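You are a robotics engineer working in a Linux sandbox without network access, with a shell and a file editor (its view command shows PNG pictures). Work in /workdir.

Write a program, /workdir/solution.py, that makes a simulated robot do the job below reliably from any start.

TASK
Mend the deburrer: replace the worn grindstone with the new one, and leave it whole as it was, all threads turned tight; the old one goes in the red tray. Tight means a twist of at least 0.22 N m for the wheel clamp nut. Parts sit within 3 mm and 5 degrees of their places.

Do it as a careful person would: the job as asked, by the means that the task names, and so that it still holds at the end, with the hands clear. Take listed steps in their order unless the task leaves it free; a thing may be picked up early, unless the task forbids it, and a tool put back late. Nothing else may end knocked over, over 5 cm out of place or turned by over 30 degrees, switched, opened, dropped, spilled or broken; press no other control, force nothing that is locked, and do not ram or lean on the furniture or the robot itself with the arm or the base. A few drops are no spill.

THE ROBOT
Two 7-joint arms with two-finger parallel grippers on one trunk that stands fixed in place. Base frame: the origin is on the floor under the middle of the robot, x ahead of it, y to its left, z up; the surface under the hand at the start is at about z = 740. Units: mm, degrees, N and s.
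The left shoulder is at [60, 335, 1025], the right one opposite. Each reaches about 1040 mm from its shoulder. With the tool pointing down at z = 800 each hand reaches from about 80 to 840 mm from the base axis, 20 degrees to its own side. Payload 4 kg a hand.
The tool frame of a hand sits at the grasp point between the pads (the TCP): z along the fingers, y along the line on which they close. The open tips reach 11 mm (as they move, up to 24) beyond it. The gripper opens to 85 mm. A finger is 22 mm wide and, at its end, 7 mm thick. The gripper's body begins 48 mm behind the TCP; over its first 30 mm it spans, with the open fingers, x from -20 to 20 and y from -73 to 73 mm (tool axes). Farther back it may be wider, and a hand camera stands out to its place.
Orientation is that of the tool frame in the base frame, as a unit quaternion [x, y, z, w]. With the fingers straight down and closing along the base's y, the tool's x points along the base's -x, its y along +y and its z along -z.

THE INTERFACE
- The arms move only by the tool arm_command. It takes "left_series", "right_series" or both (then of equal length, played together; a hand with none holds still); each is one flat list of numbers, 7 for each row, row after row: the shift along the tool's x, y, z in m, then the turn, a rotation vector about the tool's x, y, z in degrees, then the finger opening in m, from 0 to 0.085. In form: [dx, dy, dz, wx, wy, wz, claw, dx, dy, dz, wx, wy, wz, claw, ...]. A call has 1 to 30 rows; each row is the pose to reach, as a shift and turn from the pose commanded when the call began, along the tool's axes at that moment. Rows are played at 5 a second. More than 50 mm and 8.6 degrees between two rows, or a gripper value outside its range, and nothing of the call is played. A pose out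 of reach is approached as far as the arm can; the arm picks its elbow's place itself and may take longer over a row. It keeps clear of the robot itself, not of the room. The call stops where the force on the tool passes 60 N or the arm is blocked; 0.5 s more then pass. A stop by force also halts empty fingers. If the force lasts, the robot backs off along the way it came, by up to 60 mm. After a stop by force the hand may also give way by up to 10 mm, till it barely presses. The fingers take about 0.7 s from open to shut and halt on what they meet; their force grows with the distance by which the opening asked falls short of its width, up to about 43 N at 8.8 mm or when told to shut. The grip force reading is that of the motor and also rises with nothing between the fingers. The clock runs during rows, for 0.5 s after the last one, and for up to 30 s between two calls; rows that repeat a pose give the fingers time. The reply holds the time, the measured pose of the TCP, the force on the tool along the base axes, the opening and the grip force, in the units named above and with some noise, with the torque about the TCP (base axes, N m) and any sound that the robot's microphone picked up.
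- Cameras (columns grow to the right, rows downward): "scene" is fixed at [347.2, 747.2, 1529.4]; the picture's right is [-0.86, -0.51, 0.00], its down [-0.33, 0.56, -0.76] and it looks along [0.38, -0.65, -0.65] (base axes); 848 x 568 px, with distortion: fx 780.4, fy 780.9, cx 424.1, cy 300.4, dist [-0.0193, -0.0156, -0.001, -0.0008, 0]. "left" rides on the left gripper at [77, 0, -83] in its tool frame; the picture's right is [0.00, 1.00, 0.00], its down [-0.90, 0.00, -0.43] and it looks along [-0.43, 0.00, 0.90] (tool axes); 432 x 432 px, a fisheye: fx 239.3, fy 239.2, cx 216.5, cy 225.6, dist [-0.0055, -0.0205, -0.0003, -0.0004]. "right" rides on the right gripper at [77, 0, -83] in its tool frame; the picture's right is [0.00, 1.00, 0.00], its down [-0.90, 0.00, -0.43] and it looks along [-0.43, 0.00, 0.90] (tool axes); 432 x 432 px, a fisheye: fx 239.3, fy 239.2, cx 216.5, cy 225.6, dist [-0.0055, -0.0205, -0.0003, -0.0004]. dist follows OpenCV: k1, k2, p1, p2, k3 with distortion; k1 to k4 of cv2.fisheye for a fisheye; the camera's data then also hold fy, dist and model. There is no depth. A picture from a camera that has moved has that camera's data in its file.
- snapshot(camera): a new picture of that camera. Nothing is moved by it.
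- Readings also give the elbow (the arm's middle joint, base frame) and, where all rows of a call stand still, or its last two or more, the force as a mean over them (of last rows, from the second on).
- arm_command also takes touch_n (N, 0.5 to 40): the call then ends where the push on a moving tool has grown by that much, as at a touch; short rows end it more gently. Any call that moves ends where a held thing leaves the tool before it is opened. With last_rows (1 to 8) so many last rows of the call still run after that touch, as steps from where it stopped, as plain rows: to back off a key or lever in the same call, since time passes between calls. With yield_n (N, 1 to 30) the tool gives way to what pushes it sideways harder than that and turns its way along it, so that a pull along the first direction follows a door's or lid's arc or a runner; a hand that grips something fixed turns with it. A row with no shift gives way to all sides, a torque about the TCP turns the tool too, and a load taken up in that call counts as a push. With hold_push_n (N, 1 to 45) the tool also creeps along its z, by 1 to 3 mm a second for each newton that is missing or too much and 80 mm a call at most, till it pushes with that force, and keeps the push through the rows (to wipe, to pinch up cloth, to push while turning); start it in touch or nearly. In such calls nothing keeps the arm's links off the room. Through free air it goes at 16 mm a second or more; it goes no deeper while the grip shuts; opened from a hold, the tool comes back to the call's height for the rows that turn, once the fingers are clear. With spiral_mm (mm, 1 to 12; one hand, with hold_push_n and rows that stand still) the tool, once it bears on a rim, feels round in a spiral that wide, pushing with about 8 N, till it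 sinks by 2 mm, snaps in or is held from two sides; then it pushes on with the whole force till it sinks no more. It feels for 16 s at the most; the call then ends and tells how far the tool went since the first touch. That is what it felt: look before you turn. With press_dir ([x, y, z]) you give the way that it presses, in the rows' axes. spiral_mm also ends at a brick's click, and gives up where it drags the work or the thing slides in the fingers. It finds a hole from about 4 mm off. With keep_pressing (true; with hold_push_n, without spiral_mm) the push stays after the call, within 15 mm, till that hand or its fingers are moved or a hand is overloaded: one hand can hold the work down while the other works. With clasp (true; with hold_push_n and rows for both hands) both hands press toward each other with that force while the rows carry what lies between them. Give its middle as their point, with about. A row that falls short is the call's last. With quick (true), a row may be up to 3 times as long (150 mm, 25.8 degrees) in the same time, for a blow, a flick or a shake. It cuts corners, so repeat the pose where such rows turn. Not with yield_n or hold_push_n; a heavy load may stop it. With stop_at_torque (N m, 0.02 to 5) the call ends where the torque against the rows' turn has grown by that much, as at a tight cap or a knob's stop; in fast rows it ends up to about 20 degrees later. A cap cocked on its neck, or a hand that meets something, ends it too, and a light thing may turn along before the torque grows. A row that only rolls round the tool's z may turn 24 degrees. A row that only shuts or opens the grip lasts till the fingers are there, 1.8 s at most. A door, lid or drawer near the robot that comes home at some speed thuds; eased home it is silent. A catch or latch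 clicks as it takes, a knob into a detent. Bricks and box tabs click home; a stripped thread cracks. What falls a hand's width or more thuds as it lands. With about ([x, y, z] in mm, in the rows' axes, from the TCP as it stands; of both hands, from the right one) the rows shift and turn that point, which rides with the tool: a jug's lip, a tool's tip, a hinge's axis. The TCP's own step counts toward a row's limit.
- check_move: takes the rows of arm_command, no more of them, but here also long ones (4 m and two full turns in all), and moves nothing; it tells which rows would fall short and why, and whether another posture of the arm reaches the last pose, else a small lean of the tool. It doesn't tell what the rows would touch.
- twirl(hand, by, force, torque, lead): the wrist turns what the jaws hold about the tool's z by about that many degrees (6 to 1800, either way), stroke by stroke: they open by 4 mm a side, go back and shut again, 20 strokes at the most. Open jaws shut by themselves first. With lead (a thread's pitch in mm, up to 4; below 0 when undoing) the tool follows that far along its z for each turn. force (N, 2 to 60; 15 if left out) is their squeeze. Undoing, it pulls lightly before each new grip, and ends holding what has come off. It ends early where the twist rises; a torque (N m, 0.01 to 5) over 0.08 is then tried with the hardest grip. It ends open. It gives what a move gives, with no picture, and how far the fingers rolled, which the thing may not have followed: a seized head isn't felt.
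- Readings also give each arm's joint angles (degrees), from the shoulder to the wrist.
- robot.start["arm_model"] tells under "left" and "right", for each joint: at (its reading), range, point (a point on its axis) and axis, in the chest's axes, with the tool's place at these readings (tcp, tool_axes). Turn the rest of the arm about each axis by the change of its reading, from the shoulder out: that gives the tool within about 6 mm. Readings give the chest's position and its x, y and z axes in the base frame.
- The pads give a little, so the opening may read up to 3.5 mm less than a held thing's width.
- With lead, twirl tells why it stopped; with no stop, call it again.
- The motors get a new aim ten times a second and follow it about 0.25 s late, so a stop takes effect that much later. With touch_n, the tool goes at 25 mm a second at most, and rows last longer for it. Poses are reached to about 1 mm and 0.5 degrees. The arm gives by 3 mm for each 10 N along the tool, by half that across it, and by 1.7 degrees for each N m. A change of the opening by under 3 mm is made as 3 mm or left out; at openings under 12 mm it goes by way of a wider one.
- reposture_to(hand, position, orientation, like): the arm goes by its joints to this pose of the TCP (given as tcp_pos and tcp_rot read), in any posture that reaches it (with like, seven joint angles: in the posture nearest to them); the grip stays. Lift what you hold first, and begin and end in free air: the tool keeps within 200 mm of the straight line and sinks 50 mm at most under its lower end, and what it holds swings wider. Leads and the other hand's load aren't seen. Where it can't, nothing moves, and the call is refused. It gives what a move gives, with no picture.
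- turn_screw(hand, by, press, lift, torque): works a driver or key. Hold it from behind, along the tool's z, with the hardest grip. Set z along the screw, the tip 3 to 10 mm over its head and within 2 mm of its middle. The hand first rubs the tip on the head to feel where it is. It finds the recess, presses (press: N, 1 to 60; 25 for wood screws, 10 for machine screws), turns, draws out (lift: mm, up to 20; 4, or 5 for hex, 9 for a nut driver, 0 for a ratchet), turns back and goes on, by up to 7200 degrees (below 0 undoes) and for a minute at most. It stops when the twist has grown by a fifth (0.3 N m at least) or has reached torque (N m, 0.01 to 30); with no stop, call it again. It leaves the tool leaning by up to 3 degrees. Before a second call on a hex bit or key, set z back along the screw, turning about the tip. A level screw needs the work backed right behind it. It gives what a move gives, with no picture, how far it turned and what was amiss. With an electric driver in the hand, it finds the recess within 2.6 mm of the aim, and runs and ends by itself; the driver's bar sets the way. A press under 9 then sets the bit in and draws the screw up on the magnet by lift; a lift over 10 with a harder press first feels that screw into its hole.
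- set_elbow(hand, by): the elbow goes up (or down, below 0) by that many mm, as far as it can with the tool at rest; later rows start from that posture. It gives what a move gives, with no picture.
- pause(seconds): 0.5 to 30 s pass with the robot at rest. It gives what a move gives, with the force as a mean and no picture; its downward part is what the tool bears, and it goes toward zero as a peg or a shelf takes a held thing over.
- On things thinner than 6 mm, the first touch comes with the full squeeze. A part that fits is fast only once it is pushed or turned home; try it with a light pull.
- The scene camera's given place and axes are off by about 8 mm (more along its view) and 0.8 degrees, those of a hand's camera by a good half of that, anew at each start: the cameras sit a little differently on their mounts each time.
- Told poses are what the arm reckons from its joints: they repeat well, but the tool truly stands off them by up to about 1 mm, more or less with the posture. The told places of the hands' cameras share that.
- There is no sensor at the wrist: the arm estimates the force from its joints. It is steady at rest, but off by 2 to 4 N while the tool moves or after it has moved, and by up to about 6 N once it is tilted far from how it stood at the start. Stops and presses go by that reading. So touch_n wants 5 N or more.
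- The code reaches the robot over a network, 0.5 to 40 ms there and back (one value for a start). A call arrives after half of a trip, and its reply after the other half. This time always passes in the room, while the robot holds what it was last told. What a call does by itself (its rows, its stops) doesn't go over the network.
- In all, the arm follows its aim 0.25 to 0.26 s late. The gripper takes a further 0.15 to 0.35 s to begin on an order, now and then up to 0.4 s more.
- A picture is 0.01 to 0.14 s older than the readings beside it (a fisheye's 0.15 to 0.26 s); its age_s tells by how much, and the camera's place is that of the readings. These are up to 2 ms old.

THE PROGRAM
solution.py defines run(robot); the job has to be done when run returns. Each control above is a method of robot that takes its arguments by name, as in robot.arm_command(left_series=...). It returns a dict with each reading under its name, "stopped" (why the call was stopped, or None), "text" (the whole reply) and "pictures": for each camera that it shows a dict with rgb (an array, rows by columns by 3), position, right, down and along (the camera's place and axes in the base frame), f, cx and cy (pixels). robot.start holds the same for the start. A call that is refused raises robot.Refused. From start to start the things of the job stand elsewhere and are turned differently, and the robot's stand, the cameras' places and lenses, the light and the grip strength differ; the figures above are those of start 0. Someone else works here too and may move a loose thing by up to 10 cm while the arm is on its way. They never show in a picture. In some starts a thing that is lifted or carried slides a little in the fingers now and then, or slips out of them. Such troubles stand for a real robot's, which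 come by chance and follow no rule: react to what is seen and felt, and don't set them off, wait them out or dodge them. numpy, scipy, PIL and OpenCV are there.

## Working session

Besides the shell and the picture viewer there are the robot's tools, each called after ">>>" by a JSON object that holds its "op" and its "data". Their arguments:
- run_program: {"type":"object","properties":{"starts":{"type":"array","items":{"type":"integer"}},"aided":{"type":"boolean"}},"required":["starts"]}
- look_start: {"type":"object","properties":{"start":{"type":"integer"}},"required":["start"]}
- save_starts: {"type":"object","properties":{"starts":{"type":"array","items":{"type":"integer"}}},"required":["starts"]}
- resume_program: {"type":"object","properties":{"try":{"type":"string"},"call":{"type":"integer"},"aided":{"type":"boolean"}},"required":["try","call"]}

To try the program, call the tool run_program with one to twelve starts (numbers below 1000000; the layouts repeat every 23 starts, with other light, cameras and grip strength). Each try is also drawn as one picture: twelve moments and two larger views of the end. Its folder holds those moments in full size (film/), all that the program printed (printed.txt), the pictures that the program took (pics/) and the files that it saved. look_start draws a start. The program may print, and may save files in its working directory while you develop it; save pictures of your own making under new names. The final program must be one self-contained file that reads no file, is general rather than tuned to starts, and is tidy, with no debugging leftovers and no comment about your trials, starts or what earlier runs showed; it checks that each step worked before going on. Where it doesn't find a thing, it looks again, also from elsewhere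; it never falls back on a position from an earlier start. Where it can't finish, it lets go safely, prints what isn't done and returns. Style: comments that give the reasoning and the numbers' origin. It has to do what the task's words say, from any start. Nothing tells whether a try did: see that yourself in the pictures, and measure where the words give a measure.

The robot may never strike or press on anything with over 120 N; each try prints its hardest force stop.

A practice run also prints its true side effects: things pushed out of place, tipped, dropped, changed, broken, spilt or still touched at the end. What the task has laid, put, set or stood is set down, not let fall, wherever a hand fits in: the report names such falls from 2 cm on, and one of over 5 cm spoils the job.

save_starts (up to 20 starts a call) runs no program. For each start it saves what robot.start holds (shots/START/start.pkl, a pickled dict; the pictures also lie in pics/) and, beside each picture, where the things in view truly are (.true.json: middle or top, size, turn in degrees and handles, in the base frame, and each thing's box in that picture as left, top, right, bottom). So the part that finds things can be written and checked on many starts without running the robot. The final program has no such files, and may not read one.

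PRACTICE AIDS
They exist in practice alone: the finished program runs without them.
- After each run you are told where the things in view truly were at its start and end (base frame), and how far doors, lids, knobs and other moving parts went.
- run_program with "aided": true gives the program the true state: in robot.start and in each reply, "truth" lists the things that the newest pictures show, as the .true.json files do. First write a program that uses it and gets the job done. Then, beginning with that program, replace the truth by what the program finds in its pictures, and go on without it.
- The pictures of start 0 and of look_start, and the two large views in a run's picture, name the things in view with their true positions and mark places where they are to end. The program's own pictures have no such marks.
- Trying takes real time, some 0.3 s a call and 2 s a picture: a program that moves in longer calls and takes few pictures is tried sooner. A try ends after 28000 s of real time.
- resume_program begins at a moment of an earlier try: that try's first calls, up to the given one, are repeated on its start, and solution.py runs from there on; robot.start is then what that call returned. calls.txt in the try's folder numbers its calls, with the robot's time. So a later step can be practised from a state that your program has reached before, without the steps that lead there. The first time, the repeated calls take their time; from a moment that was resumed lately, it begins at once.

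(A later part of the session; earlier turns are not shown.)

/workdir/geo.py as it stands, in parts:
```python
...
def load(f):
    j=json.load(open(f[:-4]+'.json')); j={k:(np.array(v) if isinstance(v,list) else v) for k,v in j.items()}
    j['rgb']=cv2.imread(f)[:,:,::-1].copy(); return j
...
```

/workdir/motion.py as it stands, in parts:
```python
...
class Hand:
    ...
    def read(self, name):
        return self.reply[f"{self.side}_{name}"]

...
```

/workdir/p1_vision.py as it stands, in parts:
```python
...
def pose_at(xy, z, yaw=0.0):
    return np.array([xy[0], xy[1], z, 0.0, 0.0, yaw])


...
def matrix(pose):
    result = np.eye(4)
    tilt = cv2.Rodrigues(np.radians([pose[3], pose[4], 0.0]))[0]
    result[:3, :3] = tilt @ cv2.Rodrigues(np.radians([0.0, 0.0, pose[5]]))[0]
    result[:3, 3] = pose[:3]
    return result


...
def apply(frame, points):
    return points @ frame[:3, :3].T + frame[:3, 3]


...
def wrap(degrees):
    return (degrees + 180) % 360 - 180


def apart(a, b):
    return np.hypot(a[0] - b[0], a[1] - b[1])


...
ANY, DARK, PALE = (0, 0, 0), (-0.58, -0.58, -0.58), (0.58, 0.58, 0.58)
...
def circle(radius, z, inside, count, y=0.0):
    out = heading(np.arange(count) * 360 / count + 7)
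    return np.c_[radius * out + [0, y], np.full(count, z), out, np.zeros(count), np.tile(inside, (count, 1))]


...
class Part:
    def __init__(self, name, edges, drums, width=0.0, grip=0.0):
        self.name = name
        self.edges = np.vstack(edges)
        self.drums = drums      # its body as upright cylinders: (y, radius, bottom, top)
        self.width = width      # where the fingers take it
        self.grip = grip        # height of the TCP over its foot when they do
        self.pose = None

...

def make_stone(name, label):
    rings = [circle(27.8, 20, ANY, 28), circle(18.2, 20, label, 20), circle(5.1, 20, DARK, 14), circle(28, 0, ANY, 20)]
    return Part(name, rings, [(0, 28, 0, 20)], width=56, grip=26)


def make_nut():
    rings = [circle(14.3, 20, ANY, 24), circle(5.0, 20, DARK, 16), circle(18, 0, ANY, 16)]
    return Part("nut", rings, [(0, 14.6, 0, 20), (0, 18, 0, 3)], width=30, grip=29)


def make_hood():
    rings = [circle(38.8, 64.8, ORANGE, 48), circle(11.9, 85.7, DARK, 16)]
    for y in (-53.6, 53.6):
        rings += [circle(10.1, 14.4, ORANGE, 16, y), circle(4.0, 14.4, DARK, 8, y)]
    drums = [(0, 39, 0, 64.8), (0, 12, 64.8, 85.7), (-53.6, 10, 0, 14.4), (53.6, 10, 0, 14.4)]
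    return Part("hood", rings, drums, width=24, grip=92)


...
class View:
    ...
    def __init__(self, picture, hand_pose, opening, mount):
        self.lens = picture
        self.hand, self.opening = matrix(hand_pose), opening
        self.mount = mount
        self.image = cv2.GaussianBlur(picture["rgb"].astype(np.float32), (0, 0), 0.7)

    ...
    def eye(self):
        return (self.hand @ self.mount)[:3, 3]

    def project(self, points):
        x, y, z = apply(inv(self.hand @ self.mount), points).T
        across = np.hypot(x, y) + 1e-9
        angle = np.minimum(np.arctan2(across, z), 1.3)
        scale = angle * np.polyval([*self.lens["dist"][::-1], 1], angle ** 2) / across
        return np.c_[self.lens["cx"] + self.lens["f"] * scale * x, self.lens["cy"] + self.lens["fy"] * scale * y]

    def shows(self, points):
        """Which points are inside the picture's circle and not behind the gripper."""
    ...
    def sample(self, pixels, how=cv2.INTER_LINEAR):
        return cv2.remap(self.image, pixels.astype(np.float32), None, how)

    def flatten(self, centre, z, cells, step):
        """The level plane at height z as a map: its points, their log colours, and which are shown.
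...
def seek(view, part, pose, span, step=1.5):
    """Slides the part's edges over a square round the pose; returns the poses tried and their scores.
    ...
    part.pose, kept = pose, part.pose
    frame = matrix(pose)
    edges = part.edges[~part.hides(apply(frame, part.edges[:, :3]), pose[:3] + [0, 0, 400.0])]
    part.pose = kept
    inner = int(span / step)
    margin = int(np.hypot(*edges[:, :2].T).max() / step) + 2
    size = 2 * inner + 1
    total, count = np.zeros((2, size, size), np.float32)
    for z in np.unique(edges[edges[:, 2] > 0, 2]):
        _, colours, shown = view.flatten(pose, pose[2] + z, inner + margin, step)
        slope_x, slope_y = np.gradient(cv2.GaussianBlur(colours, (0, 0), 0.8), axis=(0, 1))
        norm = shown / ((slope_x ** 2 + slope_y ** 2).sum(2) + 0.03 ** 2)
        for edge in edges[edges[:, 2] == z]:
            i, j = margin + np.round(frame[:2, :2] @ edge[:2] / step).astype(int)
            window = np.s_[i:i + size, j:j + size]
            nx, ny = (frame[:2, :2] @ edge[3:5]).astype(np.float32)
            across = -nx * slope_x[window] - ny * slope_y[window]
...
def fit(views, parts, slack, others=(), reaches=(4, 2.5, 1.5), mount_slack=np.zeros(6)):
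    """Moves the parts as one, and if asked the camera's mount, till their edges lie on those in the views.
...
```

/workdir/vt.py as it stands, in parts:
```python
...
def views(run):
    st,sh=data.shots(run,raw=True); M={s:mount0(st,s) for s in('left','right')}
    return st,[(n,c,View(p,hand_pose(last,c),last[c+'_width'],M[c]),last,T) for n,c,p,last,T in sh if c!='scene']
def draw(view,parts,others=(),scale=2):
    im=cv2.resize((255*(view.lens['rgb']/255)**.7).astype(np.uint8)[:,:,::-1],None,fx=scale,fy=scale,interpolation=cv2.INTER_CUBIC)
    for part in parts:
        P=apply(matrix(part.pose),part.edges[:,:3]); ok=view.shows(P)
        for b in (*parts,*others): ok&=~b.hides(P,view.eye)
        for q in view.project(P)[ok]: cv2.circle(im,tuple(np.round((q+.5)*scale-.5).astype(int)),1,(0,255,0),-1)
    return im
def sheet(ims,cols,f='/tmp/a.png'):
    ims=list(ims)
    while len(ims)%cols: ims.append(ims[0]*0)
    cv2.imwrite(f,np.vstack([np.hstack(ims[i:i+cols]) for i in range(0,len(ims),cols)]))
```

View /tmp/a.png

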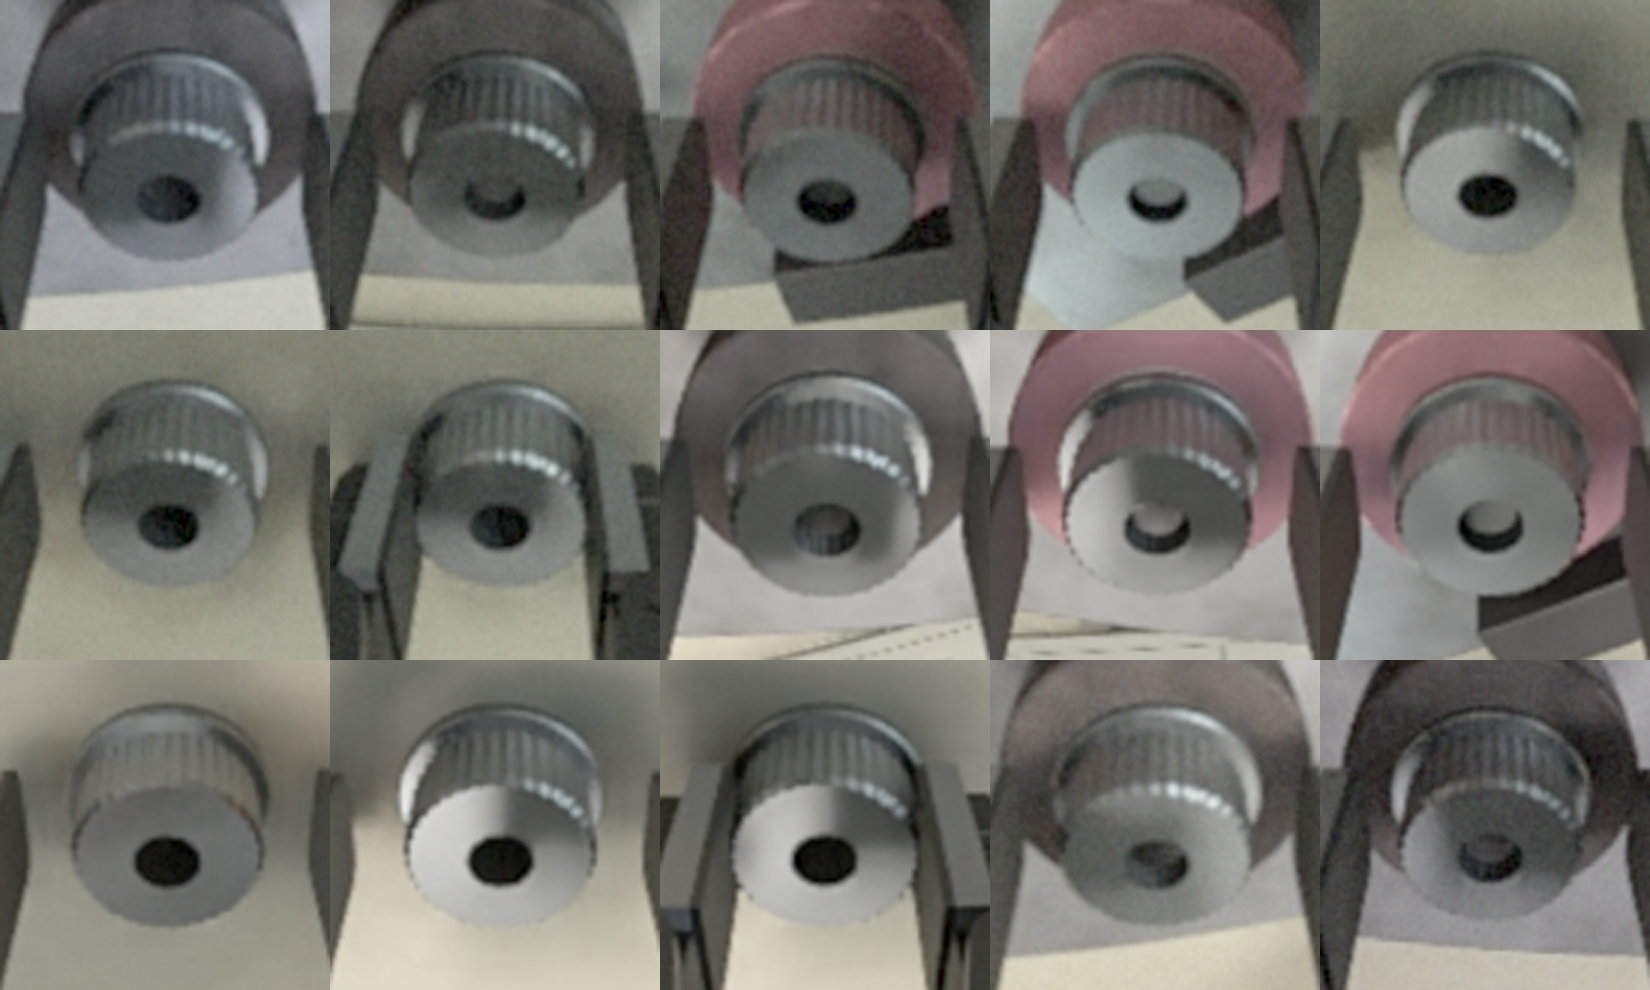

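```bash
cd /workdir; python3 - <<'E'
import pickle
st=pickle.load(open('shots/1/start.pkl','rb'))
print(st.keys()); print([(j['at'],j['range']) for j in st['arm_model']['right']['joints']] if 'joints' in st['arm_model']['right'] else st['arm_model']['right'])
for s in range(20):
    st=pickle.load(open(f'shots/{s}/start.pkl','rb'))
    print(s,st['left_tcp_pos'],st['right_tcp_pos'],st['right_elbow'],st['left_joint angles'][2],st['right_joint angles'][2])
E
grep -h twirl runs/007_start2[56]/log.txt | cut -c1-420 | tail -12
```

```text
dict_keys(['stopped', 'text', 'clock', 'left_tcp_pos', 'left_tcp_rot', 'left_force', 'left_wrist_torque', 'left_width', 'left_finger_force', 'left_joint angles', 'left_elbow', 'right_tcp_pos', 'right_tcp_rot', 'right_force', 'right_wrist_torque', 'right_width', 'right_finger_force', 'right_joint angles', 'right_elbow', 'chest position', 'chest axes', 'pictures', 'arm_model'])
{'at': [-1.3, 19.14, -39.13, 82.3, 12.04, 82.72, 142.22], 'range': [[-175.0, 175.0], [-126.0, 126.0], [-175.0, 175.0], [2.0, 145.0], [-175.0, 175.0], [-117.0, 117.0], [-175.0, 175.0]], 'point': [[60.0, -330.0, -128.4], [59.9, -335.4, 0.0], [128.7, -343.3, 198.7], [194.0, -339.8, 398.8], [353.7, -208.1, 374.0], [436.7, -143.6, 360.7], [436.7, -143.3, 193.2]], 'axis': [[0.0, 0.0, 1.0], [0.0226, 0.9997, 0.0], [-0.3279, 0.0074, -0.9447], [-0.5785, 0.789, 0.207], [-0.7841, -0.6078, 0.1255], [-0.6127, 0.7903, 0.0], [-0.001, -0.0007, 1.0]], 'slides': [False, False, False, False, False, False, False], 'tcp': [436.9, -143.2, 51.2], 'tool_axes': [[-1.0, -0.0001, -0.001], [-0.0001, 1.0, 0.0007], [0.001, 0.0007, -1.0]]}
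0 [427.6, 168.8, 1112.0] [439.4, -135.2, 1046.9] [209.1, -339.9, 1417.9] -34.9 -40.8
1 [408.2, 211.8, 1107.0] [436.9, -143.2, 1076.0] [194.0, -339.9, 1424.0] -84.7 -39.1
2 [369.3, 70.9, 1140.5] [454.4, -295.9, 1069.9] [190.0, -462.8, 1402.0] -16.0 -73.4
3 [395.5, 233.8, 1111.9] [428.2, -167.7, 1131.9] [165.0, -340.0, 1431.8] -20.8 -34.9
4 [432.4, 155.7, 1122.3] [497.2, -218.8, 1058.2] [229.0, -379.2, 1407.0] -33.4 -44.0
5 [427.7, 168.6, 1075.4] [405.5, -216.9, 1119.1] [164.0, -418.1, 1422.9] -31.8 -75.8
6 [475.1, 263.1, 1042.3] [501.2, -210.3, 1055.4] [236.9, -376.9, 1403.9] -42.9 -44.4
7 [419.4, 188.0, 1146.3] [436.9, -143.8, 1142.0] [181.1, -326.0, 1428.1] -42.0 -31.3
8 [439.0, 137.4, 1115.8] [466.3, -279.2, 1066.1] [226.1, -482.9, 1380.1] -36.1 -80.1
9 [440.6, 134.1, 1097.1] [471.4, -270.3, 1053.9] [206.9, -435.8, 1405.0] -38.0 -62.8
10 [404.9, 217.8, 1125.8] [442.0, -127.0, 1082.6] [197.1, -323.0, 1422.9] -24.0 -32.2
11 [403.8, 219.4, 1131.1] [446.3, -110.9, 1097.9] [198.0, -304.0, 1421.0] -48.2 -24.8
12 [454.7, 63.4, 1123.8] [464.3, -282.7, 1066.4] [198.9, -450.1, 1404.1] -13.2 -68.6
13 [440.0, 134.1, 1109.5] [443.9, -313.1, 1051.8] [193.0, -501.1, 1385.8] -34.0 -82.9
14 [407.8, 211.8, 1147.4] [403.4, -219.8, 1142.2] [127.1, -369.2, 1438.0] -24.8 -52.4
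15 [412.6, 201.1, 1114.5] [430.5, -161.9, 1095.9] [176.9, -347.0, 1428.9] -53.3 -40.2
16 [450.2, 93.2, 1042.1] [456.0, -295.4, 1046.5] [208.9, -488.1, 1385.1] -29.3 -79.2
17 [436.9, 144.1, 1081.4] [398.9, -229.1, 1148.5] [119.8, -374.0, 1439.0] -29.7 -57.0
18 [416.6, 193.1, 1081.8] [430.5, -160.7, 1127.2] [174.1, -343.0, 1429.9] -39.0 -38.7
19 [438.3, 139.3, 1137.3] [423.8, -178.3, 1073.2] [187.1, -381.9, 1423.2] -26.4 -57.6
97 368.5 twirl r [654.8, -90.0, 889.6] [12.7, 0.1, 0.1] F[-1.9, 0.7, -1.4] w29.2 g34.9 j7=156.4 {'by': -720, 'force': 30, 'torque': 1.0, 'lead': -1.5} ['fingers rolled: -550.0', 'strokes: 4', 'stopped: it has come off its thread and is still held'] | grindstone[488, -77, 750]y170t0 wheel hood[466, -280, 783]y-90t0 wheel clamp [655, -90, 869]y89t0 worn grindst[655, -90, 834]y-90t0 red tray[650, -330, 755]y-90t0
227 550.4 twirl r [655.0, -90.1, 879.2] [167.5, -0.4, -0.2] F[-0.8, 2.1, 0.6] w44.3 g0.1 j7=-32.4 {'by': 720, 'force': 20, 'torque': 0.45, 'lead': 1.5} ['fingers rolled: 720.0', 'strokes: 5'] | grindstone[655, -91, 834]y169t0 wheel hood[466, -280, 783]y-90t0 wheel clamp [655, -90, 860]y91t0 worn grindst[649, -330, 754]y-90t0 red tray[650, -330, 755]y-90t0
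230 611.6 twirl r [654.9, -90.1, 876.7] [167.9, -0.5, -0.2] F[-0.6, 1.4, 0.5] w44.3 g0.0 j7=-32.4 {'by': 720, 'force': 20, 'torque': 0.45, 'lead': 1.5} ['fingers rolled: 720.0', 'strokes: 6'] | grindstone[655, -91, 834]y169t0 wheel hood[466, -280, 783]y-90t0 wheel clamp [655, -90, 857]y93t0 worn grindst[649, -330, 754]y-90t0 red tray[650, -330, 755]y-90t0
233 672.8 twirl r [655.2, -90.2, 873.6] [167.8, -1.3, -0.6] F[-1.5, 1.1, 0.4] w44.3 g0.0 j7=-32.3 {'by': 720, 'force': 20, 'torque': 0.45, 'lead': 1.5} ['fingers rolled: 720.0', 'strokes: 6'] | grindstone[655, -91, 834]y169t0 wheel hood[466, -280, 783]y-90t0 wheel clamp [655, -90, 854]y92t0 worn grindst[649, -330, 754]y-90t0 red tray[650, -330, 755]y-90t0
236 686.1 twirl r [654.9, -90.0, 873.6] [147.4, -1.3, 0.1] F[-0.6, 1.4, 0.3] w44.3 g0.1 j7=-51.0 {'by': 720, 'force': 20, 'torque': 0.45, 'lead': 1.5} ['fingers rolled: 11.0', 'strokes: 2', 'stopped: the twist at the wrist rose to the torque asked for'] | grindstone[655, -91, 834]y169t0 wheel hood[466, -280, 783]y-90t0 wheel clamp [655, -90, 854]y72t0 worn grindst[649, -330, 754]y-90t0 red tray[650, -330, 755]y-90t0
92 156.2 twirl l [654.8, 59.7, 876.0] [175.0, -0.0, -0.1] F[0.8, -0.5, 1.2] w45.2 g0.0 j7=-17.9 {'by': -720, 'force': 30, 'torque': 1.0, 'lead': -1.5} ['stops so far: 1', 'fingers rolled: -720.0', 'strokes: 5'] | grindstone[561, 334, 750]y-130t0 wheel hood[441, -1, 783]y-90t0 wheel clamp [655, 60, 857]y-89t0 worn grindst[655, 60, 834]y-90t0 red tray[650, -180, 755]y-90t0
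93 231.9 twirl l [654.8, 59.6, 879.8] [174.4, -0.3, -0.8] F[-0.1, -0.7, 0.0] w45.2 g0.1 j7=-18.8 {'by': -720, 'force': 30, 'torque': 1.0, 'lead': -1.5} ['stops so far: 1', 'fingers rolled: -720.0', 'strokes: 6'] | grindstone[561, 334, 750]y-130t0 wheel hood[441, -1, 783]y-90t0 wheel clamp [655, 60, 860]y-89t0 worn grindst[655, 60, 834]y-90t0 red tray[650, -180, 755]y-90t0
94 306.5 twirl l [655.6, 59.2, 888.2] [174.0, -0.4, -1.1] F[0.0, -1.8, -3.0] w29.6 g34.9 j7=-19.2 {'by': -720, 'force': 30, 'torque': 1.0, 'lead': -1.5} ['stops so far: 1', 'fingers rolled: -720.0', 'strokes: 6', 'stopped: it has come off its thread and is still held'] | grindstone[561, 334, 750]y-130t0 wheel hood[441, -1, 783]y-90t0 wheel clamp [655, 60, 869]y-85t0 worn grindst[655, 60, 834]y-90t0 red tray[650, -180
216 478.9 twirl l [655.0, 59.6, 880.6] [10.3, -0.2, 0.7] F[0.3, -1.1, 0.1] w45.2 g0.0 j7=134.6 {'by': 720, 'force': 20, 'torque': 0.45, 'lead': 1.5} ['stops so far: 2', 'fingers rolled: 720.0', 'strokes: 5'] | grindstone[655, 60, 834]y-130t0 wheel hood[441, -1, 783]y-90t0 wheel clamp [655, 60, 860]y-84t0 worn grindst[650, -180, 754]y-90t0 red tray[650, -180, 755]y-90t0
219 540.9 twirl l [654.9, 59.8, 877.8] [9.8, -0.2, -0.2] F[0.8, -1.2, 2.0] w45.2 g0.1 j7=134.5 {'by': 720, 'force': 20, 'torque': 0.45, 'lead': 1.5} ['stops so far: 2', 'fingers rolled: 720.0', 'strokes: 5'] | grindstone[655, 60, 834]y-130t0 wheel hood[441, -1, 783]y-90t0 wheel clamp [655, 60, 857]y-86t0 worn grindst[650, -180, 754]y-90t0 red tray[650, -180, 755]y-90t0
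222 602.3 twirl l [655.1, 60.0, 875.1] [9.6, -0.5, -0.7] F[0.8, -0.2, 0.8] w45.2 g0.1 j7=134.1 {'by': 720, 'force': 20, 'torque': 0.45, 'lead': 1.5} ['stops so far: 2', 'fingers rolled: 720.0', 'strokes: 5'] | grindstone[655, 60, 834]y-130t0 wheel hood[441, -1, 783]y-90t0 wheel clamp [655, 60, 854]y-87t0 worn grindst[650, -180, 754]y-90t0 red tray[650, -180, 755]y-90t0
225 626.5 twirl l [654.8, 60.0, 875.6] [154.6, 1.0, 0.4] F[0.6, -0.5, 0.9] w45.6 g0.1 j7=1.1 {'by': 720, 'force': 20, 'torque': 0.45, 'lead': 1.5} ['stops so far: 2', 'fingers rolled: 32.0', 'strokes: 2', 'stopped: the twist at the wrist rose to the torque asked for'] | grindstone[655, 60, 834]y-130t0 wheel hood[441, -1, 783]y-90t0 wheel clamp [655, 60, 854]y-100t0 worn grindst[650, -180, 754]y-90t0 red tray[650, -18
```

```bash
cd /workdir; python3 - <<'E'
s=open('p1_vision.py').read()
s=s.replace("rings = [circle(27.8, 20, ANY, 28), circle(18.2, 20, label, 20), circle(5.1, 20, DARK, 14), circle(28, 0, ANY, 20)]",
"rings = [circle(28, 19.5, ANY, 28), circle(18, 20.3, label, 20), circle(5.2, 20.3, DARK, 14), circle(28, 1, ANY, 20)]")
s=s.replace("[(0, 28, 0, 20)], width=56","[(0, 28, 1, 19.5)], width=56")
s=s.replace("rings = [circle(14.3, 20, ANY, 24), circle(5.0, 20, DARK, 16), circle(18, 0, ANY, 16)]","rings = [circle(14.3, 20, ANY, 24), circle(5.1, 20, DARK, 20), circle(18, 2, ANY, 12)]")
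s=s.replace("[(0, 14.6, 0, 20), (0, 18, 0, 3)]","[(0, 14.6, 0, 20), (0, 18, 0, 2)]")
s=s.replace("for z in np.unique(edges[edges[:, 2] > 0, 2]):","for z in np.unique(edges[edges[:, 2] > 5, 2]):")
s=s.replace('''    def __init__(self, name, edges, drums, width=0.0, grip=0.0):
        self.name = name
''','''    def __init__(self, name, edges, drums, width=0.0, grip=0.0, paint=None):
        self.name = name
        self.paint = paint      # what its top must look like: (radius, test of the log ratios R/G and G/B)
''')
s=s.replace('''def make_stone(name, label):''','''def make_stone(name, label, paint):''').replace("width=56, grip=26)","width=56, grip=26, paint=(23, paint))")
s=s.replace("width=30, grip=29)","width=30, grip=29, paint=(10, grey))").replace("width=24, grip=92)","width=24, grip=92, paint=(30, orange))")
s=s.replace('''def make_stone(''','''def pink(red, yellow):
    return (red > 0.25) & (yellow < 0.25)


def grey(red, yellow):
    return (red < 0.25) & (yellow < 0.35)


def orange(red, yellow):
    return (red > 0.35) & (yellow > 0.35)


def make_stone(''',1)
s+='''

def painted(view, part):
    radius, test = part.paint
    points = apply(matrix(part.pose), circle(radius, part.drums[0][3], ANY, 24)[:, :3])
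    red, green, blue = np.log(view.sample(view.project(points)[None])[0] + 8).T
    return test(red - green, green - blue)[view.shows(points)].sum() >= 9


def recognise(view, part, guess, span, others=()):
    """Looks for the part standing at the guess's height within span of it; True if its pose is now that."""
    poses, scores = seek(view, part, guess, span, step=1.5 if span < 200 else 2.0)
    for other in others:
        if abs(other.pose[2] - guess[2]) < 10:
            scores[np.hypot(*(poses[..., :2] - other.pose[:2]).T).T < other.drums[0][1]] = 0
    # A round part has no yaw to find. The hood's eyes are caught from about 5 degrees off.
    turns = [0] if len(part.drums) < 3 else sorted(np.arange(-90, 90, 7.5), key=abs)
    kept, best, best_share = part.pose, None, 0.55
    for _ in range(5):
        peak = np.unravel_index(scores.argmax(), scores.shape)
        if scores[peak] < 0.22:
            break
        scores[np.hypot(*(poses[..., :2] - poses[peak][:2]).T).T < 12] = 0
        for turn in turns:
            part.pose = poses[peak] + [0, 0, 0, 0, 0, turn]
            if not painted(view, part):
                break
            share = fit([view], [part], [3, 3, 0, 0, 0, 4 * (len(turns) > 1)], others)
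            if share > best_share + 0.01:
                best, best_share = part.pose, share
    part.pose = kept if best is None else best
    return best is not None


def find_tray(view, rim):
    """The pose of the tray's rim, yaw across its length, if a whole red 150 x 120 mm shape is in the view."""
    step = 2.5
    grid, colours, shown = view.flatten(view.eye, rim, 240, step)
    red, green, blue = np.moveaxis(colours, 2, 0)
    mask = ((red - green > 0.45) & (green - blue < 0.3) & shown).astype(np.uint8)
    for outline in cv2.findContours(mask, cv2.RETR_EXTERNAL, cv2.CHAIN_APPROX_SIMPLE)[0]:
        corners = grid[outline[:, 0, 1], outline[:, 0, 0], :2].astype(np.float32)
        centre, sides, yaw = cv2.minAreaRect(corners)
        if 105 < min(sides) < 160 and 135 < max(sides) < 195 and cv2.contourArea(corners) > 0.7 * np.prod(sides):
            return pose_at(centre, rim, wrap(2 * (yaw + 90 * (sides[0] > sides[1]))) / 2)
    return None
'''
open('p1_vision.py','w').write(s)
E
cat > /tmp/t.py <<'E'
import sys; sys.path.insert(0,'/workdir')
from vt import *
np.set_printoptions(precision=2,suppress=True,linewidth=200)
cal=pickle.load(open('cal1.pkl','rb')); rng=np.random.default_rng(0)
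mk={'grindstone':lambda:make_stone('new',(0,.85,.5),pink),'worn grindstone':lambda:make_stone('worn',(.6,.75,0),grey),'wheel clamp nut':make_nut,'wheel hood':make_hood}
R={}; bad=[]; C={}; TR=[]
for run in ['007_start24','007_start25','007_start26','007_start29','007_start32','007_start36']:
    st,V=views(run)
    for n,c,v,last,T in V:
        hp,v.mount=cal[run,c]; m=np.array([s[4]['wheel hood']['centre'] for s in V[:3] if 'wheel hood' in s[4]][0]); off=hp[:2]-m[:2]
        if 'red tray' in T and n%2:
            t=find_tray(v,770); TR.append(np.r_[apart(v.eye,T['red tray']['centre']),v.eye[2],[np.nan]*3 if t is None else np.r_[t[:2]-T['red tray']['centre'][:2],t[5]]])
        if last[c+'_finger_force']>15: continue
        for name,t in T.items():
            if name not in mk or t['tilt']>2: continue
            part=mk[name](); tp=pose_at(np.array(t['centre'][:2])+off,t['foot_top_z'][0],(t['yaw']+90) if 'hood' in name else 0)
            d=apart(tp,v.eye)
            if not v.shows(tp[None,:3]+[0,0,part.drums[0][3]])[0] or d>1.3*(v.eye[2]-tp[2]): continue
            if apart(tp,m)<20 and 'hood' not in name: continue
            part.pose=tp; P=apply(matrix(tp),circle(part.paint[0],part.drums[0][3],ANY,24)[:,:3]); col=np.log(v.sample(v.project(P)[None])[0]+8)[v.shows(P)]
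            C.setdefault(name,[]).append(np.median(np.c_[col[:,0]-col[:,1],col[:,1]-col[:,2]],0))
            g=tp.copy(); g[:2]+=rng.uniform(-1,1,2)*60; g[5]+=rng.uniform(-30,30)
            ok=recognise(v,part,g,120); e=part.pose-tp
            key=(name,'near' if apart(tp,v.hand[:3,3])<30 else 'side')
            R.setdefault(key,[]).append(np.r_[ok,e[:2],e[5]*('hood' in name)])
            if not ok or apart(e,[0,0])>3 or abs(R[key][-1][3])>2: print(run,n,key,R[key][-1]); bad.append(draw(v,[part],scale=1))
            g=tp.copy(); g[:2]+=[0,220*rng.choice([-1,1])]
            if recognise(v,part,g,150): print('FALSE',run,n,name,part.pose); bad.append(draw(v,[part],scale=1))
for k in sorted(R):
    a=np.array(R[k]); print(k,len(a),a[:,0].sum(),'rms',np.sqrt((a[:,1:]**2).mean(0)),'mean',a[:,1:].mean(0))
for k,a in C.items(): print(k,np.percentile(a,[0,50,100],axis=0).T.tolist().__repr__()[:0],np.percentile(a,[0,50,100],axis=0).T.ravel())
TR=np.array(TR); 
for lo,hi in((0,100),(100,200),(200,300),(300,500)):
    a=TR[(TR[:,0]>lo)&(TR[:,0]<hi)]; print(lo,len(a),np.isnan(a[:,2]).sum(),np.nanmax(abs(a[:,2:]),0))
if bad: sheet(bad[:15],5)
E
python3 /tmp/t.py
```

```text
007_start24 5 ('grindstone', 'side') [0. 0. 0. 0.]
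007_start24 8 ('grindstone', 'side') [0. 0. 0. 0.]
007_start24 11 ('grindstone', 'side') [0. 0. 0. 0.]
007_start24 14 ('grindstone', 'side') [0. 0. 0. 0.]
007_start24 17 ('grindstone', 'side') [0. 0. 0. 0.]
007_start24 20 ('grindstone', 'side') [0. 0. 0. 0.]
007_start24 23 ('grindstone', 'side') [0. 0. 0. 0.]
007_start24 28 ('grindstone', 'side') [0. 0. 0. 0.]
007_start24 43 ('wheel hood', 'near') [0. 0. 0. 0.]
007_start24 84 ('wheel hood', 'side') [0. 0. 0. 0.]
007_start24 107 ('wheel hood', 'side') [0. 0. 0. 0.]
007_start24 174 ('grindstone', 'side') [0. 0. 0. 0.]
FALSE 007_start24 174 wheel clamp nut [636.26 174.46 810.     0.     0.     0.  ]
007_start24 177 ('grindstone', 'side') [0. 0. 0. 0.]
007_start24 181 ('grindstone', 'side') [0. 0. 0. 0.]
FALSE 007_start24 181 wheel clamp nut [637.8  -35.75 810.     0.     0.     0.  ]
FALSE 007_start24 209 wheel clamp nut [651.77 -26.52 810.     0.     0.     0.  ]
FALSE 007_start24 236 wheel clamp nut [629.77  -8.81 810.     0.     0.     0.  ]
FALSE 007_start24 239 wheel clamp nut [618.88 -27.84 810.     0.     0.     0.  ]
FALSE 007_start24 261 wheel clamp nut [643.27 -32.47 810.     0.     0.     0.  ]
007_start24 282 ('wheel hood', 'side') [0. 0. 0. 0.]
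FALSE 007_start24 285 wheel clamp nut [640.43 -28.91 810.     0.     0.     0.  ]
FALSE 007_start24 289 wheel clamp nut [628.88 -21.58 810.     0.     0.     0.  ]
FALSE 007_start24 365 wheel clamp nut [ 636.89 -174.    810.      0.      0.      0.  ]
007_start25 17 ('wheel hood', 'side') [0. 0. 0. 0.]
007_start25 43 ('wheel hood', 'near') [0. 0. 0. 0.]
007_start25 60 ('wheel hood', 'near') [0. 0. 0. 0.]
FALSE 007_start25 117 wheel clamp nut [ 598.39 -252.8   740.      0.      0.      0.  ]
007_start25 152 ('wheel hood', 'side') [0. 0. 0. 0.]
FALSE 007_start25 193 wheel clamp nut [ 606.47 -128.25  740.      0.      0.      0.  ]
007_start26 23 ('wheel hood', 'near') [0. 0. 0. 0.]
007_start26 28 ('grindstone', 'side') [0. 0. 0. 0.]
007_start26 28 ('wheel hood', 'side') [0. 0. 0. 0.]
007_start26 187 ('wheel hood', 'side') [0. 0. 0. 0.]
007_start29 5 ('grindstone', 'side') [0. 0. 0. 0.]
007_start29 20 ('wheel hood', 'near') [0. 0. 0. 0.]
007_start29 23 ('wheel hood', 'near') [0. 0. 0. 0.]
007_start29 81 ('wheel hood', 'side') [0. 0. 0. 0.]
007_start29 102 ('wheel hood', 'side') [  1.    -4.46  -1.08 -78.99]
007_start29 105 ('wheel hood', 'side') [ 1.   -4.87 -2.05 90.19]
007_start29 122 ('wheel hood', 'side') [  1.    -4.63  -2.02 -62.09]
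007_start29 171 ('wheel hood', 'side') [0. 0. 0. 0.]
007_start29 245 ('wheel hood', 'side') [0. 0. 0. 0.]
007_start29 281 ('wheel hood', 'side') [0. 0. 0. 0.]
FALSE 007_start29 281 wheel clamp nut [ 483.84 -278.66  740.      0.      0.      0.  ]
FALSE 007_start29 317 wheel clamp nut [541.25 -25.84 740.     0.     0.     0.  ]
007_start29 317 ('worn grindstone', 'side') [ 1.    2.97  0.49 -0.  ]
007_start32 73 ('wheel hood', 'near') [0. 0. 0. 0.]
FALSE 007_start32 115 wheel clamp nut [ 601.63 -133.88  740.      0.      0.      0.  ]
FALSE 007_start32 188 wheel clamp nut [ 489.33 -301.02  740.      0.      0.      0.  ]
FALSE 007_start32 191 wheel clamp nut [308.1  -72.52 740.     0.     0.     0.  ]
007_start36 28 ('wheel hood', 'side') [0. 0. 0. 0.]
007_start36 43 ('wheel hood', 'near') [0. 0. 0. 0.]
007_start36 318 ('worn grindstone', 'side') [0. 0. 0. 0.]
FALSE 007_start36 351 wheel clamp nut [ 550.42 -119.84  740.      0.      0.      0.  ]
FALSE 007_start36 358 wheel clamp nut [ 532.26 -153.62  740.      0.      0.      0.  ]
FALSE 007_start36 393 worn grindstone [548.83 -76.23 740.     0.     0.     0.  ]
007_start36 412 ('wheel hood', 'near') [0. 0. 0. 0.]
('grindstone', 'near') 19 19.0 rms [0.93 0.41 0.  ] mean [0.8  0.05 0.  ]
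('grindstone', 'side') 142 129.0 rms [0.78 0.78 0.  ] mean [ 0.05 -0.17  0.  ]
('wheel clamp nut', 'near') 34 34.0 rms [0.55 0.29 0.  ] mean [0.3  0.07 0.  ]
('wheel clamp nut', 'side') 29 29.0 rms [0.83 0.86 0.  ] mean [ 0.51 -0.21  0.  ]
('wheel hood', 'near') 128 119.0 rms [0.39 0.22 0.35] mean [-0.2  -0.    0.11]
('wheel hood', 'side') 37 25.0 rms [ 1.39  0.73 22.2 ] mean [-0.43 -0.22 -1.43]
('worn grindstone', 'near') 45 45.0 rms [0.69 0.55 0.  ] mean [0.65 0.49 0.  ]
('worn grindstone', 'side') 39 38.0 rms [1.19 0.67 0.  ] mean [0.41 0.26 0.  ]
grindstone  [ 0.13  0.33  0.41 -0.13 -0.07  0.  ]
wheel hood  [0.33 0.51 0.61 0.34 0.55 0.94]
wheel clamp nut  [-0.11 -0.04  0.02 -0.06 -0.02  0.05]
worn grindstone  [ 0.01  0.08  0.13 -0.04  0.01  0.09]
0 12 9 [3.02 0.99 0.  ]
100 26 10 [2.7  5.94 0.  ]
200 137 56 [ 4.7  21.43  1.68]
300 73 67 [ 7.79 12.33  4.09]
```

```bash
cd /workdir; python3 - <<'E'
s=open('p1_vision.py').read()
s=s.replace("return (red > 0.25) & (yellow < 0.25)","return (red - yellow > 0.12) & (yellow < 0.2)")
s=s.replace("return (red < 0.25) & (yellow < 0.35)","return (red - yellow < 0.2) & (red < 0.25)")
s=s.replace("return (red > 0.35) & (yellow > 0.35)","return (red > 0.2) & (yellow > 0.25) & (red + yellow > 0.55)")
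s=s.replace("(red - green > 0.45) & (green - blue < 0.3)","(red - green > 0.3) & (green - blue < 0.25)")
s=s.replace("kept, best, best_share = part.pose, None, 0.55","kept, best, best_share = part.pose, None, 0.35")
s=s.replace("        scores[np.hypot(*(poses[..., :2] - poses[peak][:2]).T).T < 12] = 0","        sc = scores[peak]; scores[np.hypot(*(poses[..., :2] - poses[peak][:2]).T).T < 12] = 0")
s=s.replace("best, best_share = part.pose, share","best, best_share = part.pose, share; part.dbg = (sc, share)")
open('/tmp/p1_dbg.py','w').write(s)
s=open('/tmp/t.py').read()
s=s.replace("from vt import *","from vt import *\nfrom p1_dbg import *\nD={}")
s=s.replace("            key=(name,","            if ok and apart(e,[0,0])<6: D.setdefault((name,'true'),[]).append(part.dbg)\n            key=(name,")
s=s.replace("print('FALSE',run,n,name,part.pose); bad.append(draw(v,[part],scale=1))","D.setdefault((name,'false'),[]).append(part.dbg)")
s=s.replace("col[:,1]-col[:,2]]","col[:,1]-col[:,2],col[:,0]-2*col[:,1]+col[:,2]]")
s+='''
for k in sorted(D): a=np.array(D[k]); print(k,len(a),np.percentile(np.c_[a,a.prod(1)],[0,5,50] if k[1]=='true' else [50,95,100],axis=0).T.ravel())
'''
open('/tmp/t3.py','w').write(s)
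E
python3 /tmp/t3.py
```

```text
007_start24 43 ('wheel hood', 'near') [0. 0. 0. 0.]
007_start24 84 ('wheel hood', 'side') [0. 0. 0. 0.]
007_start24 107 ('wheel hood', 'side') [0. 0. 0. 0.]
007_start24 282 ('wheel hood', 'side') [0. 0. 0. 0.]
007_start25 17 ('wheel hood', 'side') [0. 0. 0. 0.]
007_start25 43 ('wheel hood', 'near') [0. 0. 0. 0.]
007_start25 60 ('wheel hood', 'near') [0. 0. 0. 0.]
007_start25 152 ('wheel hood', 'side') [0. 0. 0. 0.]
007_start26 23 ('wheel hood', 'near') [0. 0. 0. 0.]
007_start26 28 ('wheel hood', 'side') [0. 0. 0. 0.]
007_start26 187 ('wheel hood', 'side') [0. 0. 0. 0.]
007_start29 20 ('wheel hood', 'near') [0. 0. 0. 0.]
007_start29 23 ('wheel hood', 'near') [0. 0. 0. 0.]
007_start29 81 ('wheel hood', 'side') [0. 0. 0. 0.]
007_start29 102 ('wheel hood', 'side') [  1.    -4.46  -1.08 -78.99]
007_start29 105 ('wheel hood', 'side') [ 1.   -4.87 -2.05 90.19]
007_start29 122 ('wheel hood', 'side') [  1.    -4.63  -2.02 -62.09]
007_start29 171 ('wheel hood', 'side') [1.   9.18 0.44 4.51]
007_start29 245 ('wheel hood', 'side') [0. 0. 0. 0.]
007_start29 281 ('wheel hood', 'side') [0. 0. 0. 0.]
007_start29 317 ('worn grindstone', 'side') [ 1.    2.97  0.49 -0.  ]
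007_start32 73 ('wheel hood', 'near') [0. 0. 0. 0.]
007_start36 28 ('wheel hood', 'side') [0. 0. 0. 0.]
007_start36 43 ('wheel hood', 'near') [0. 0. 0. 0.]
007_start36 318 ('worn grindstone', 'side') [0. 0. 0. 0.]
007_start36 412 ('wheel hood', 'near') [0. 0. 0. 0.]
('grindstone', 'near') 19 19.0 rms [0.93 0.41 0.  ] mean [0.8  0.05 0.  ]
('grindstone', 'side') 142 142.0 rms [0.87 0.8  0.  ] mean [ 0.14 -0.13  0.  ]
('wheel clamp nut', 'near') 34 34.0 rms [0.55 0.29 0.  ] mean [0.3  0.07 0.  ]
('wheel clamp nut', 'side') 29 29.0 rms [0.83 0.86 0.  ] mean [ 0.51 -0.21  0.  ]
('wheel hood', 'near') 128 119.0 rms [0.39 0.22 0.35] mean [-0.2  -0.    0.11]
('wheel hood', 'side') 37 26.0 rms [ 2.05  0.73 22.21] mean [-0.18 -0.21 -1.3 ]
('worn grindstone', 'near') 45 45.0 rms [0.69 0.55 0.  ] mean [0.65 0.49 0.  ]
('worn grindstone', 'side') 39 38.0 rms [1.19 0.67 0.  ] mean [0.41 0.26 0.  ]
grindstone  [ 0.13  0.33  0.41 -0.13 -0.07  0.    0.22  0.38  0.51]
wheel hood  [ 0.33  0.51  0.61  0.34  0.55  0.94 -0.36 -0.05  0.1 ]
wheel clamp nut  [-0.11 -0.04  0.02 -0.06 -0.02  0.05 -0.12 -0.02  0.03]
worn grindstone  [ 0.01  0.08  0.13 -0.04  0.01  0.09 -0.03  0.07  0.1 ]
0 12 6 [3.39 0.85 0.  ]
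100 26 10 [1.98 4.69 0.  ]
200 137 51 [154.65 274.16  84.29]
300 73 63 [ 96.48 483.42  90.  ]
('grindstone', 'false') 2 [0.27 0.31 0.31 0.55 0.55 0.55 0.15 0.17 0.17]
('grindstone', 'true') 161 [0.62 0.74 0.88 0.88 0.94 1.   0.61 0.74 0.87]
('wheel clamp nut', 'false') 31 [0.35 0.9  0.93 0.58 0.75 0.79 0.21 0.47 0.56]
('wheel clamp nut', 'true') 63 [0.71 0.73 0.85 0.76 0.83 0.92 0.57 0.61 0.8 ]
('wheel hood', 'true') 144 [0.22 0.23 0.32 0.57 0.62 0.73 0.14 0.16 0.23]
('worn grindstone', 'false') 11 [0.32 0.38 0.38 0.46 0.54 0.56 0.14 0.17 0.17]
('worn grindstone', 'true') 83 [0.47 0.63 0.84 0.58 0.85 0.94 0.27 0.55 0.77]
```

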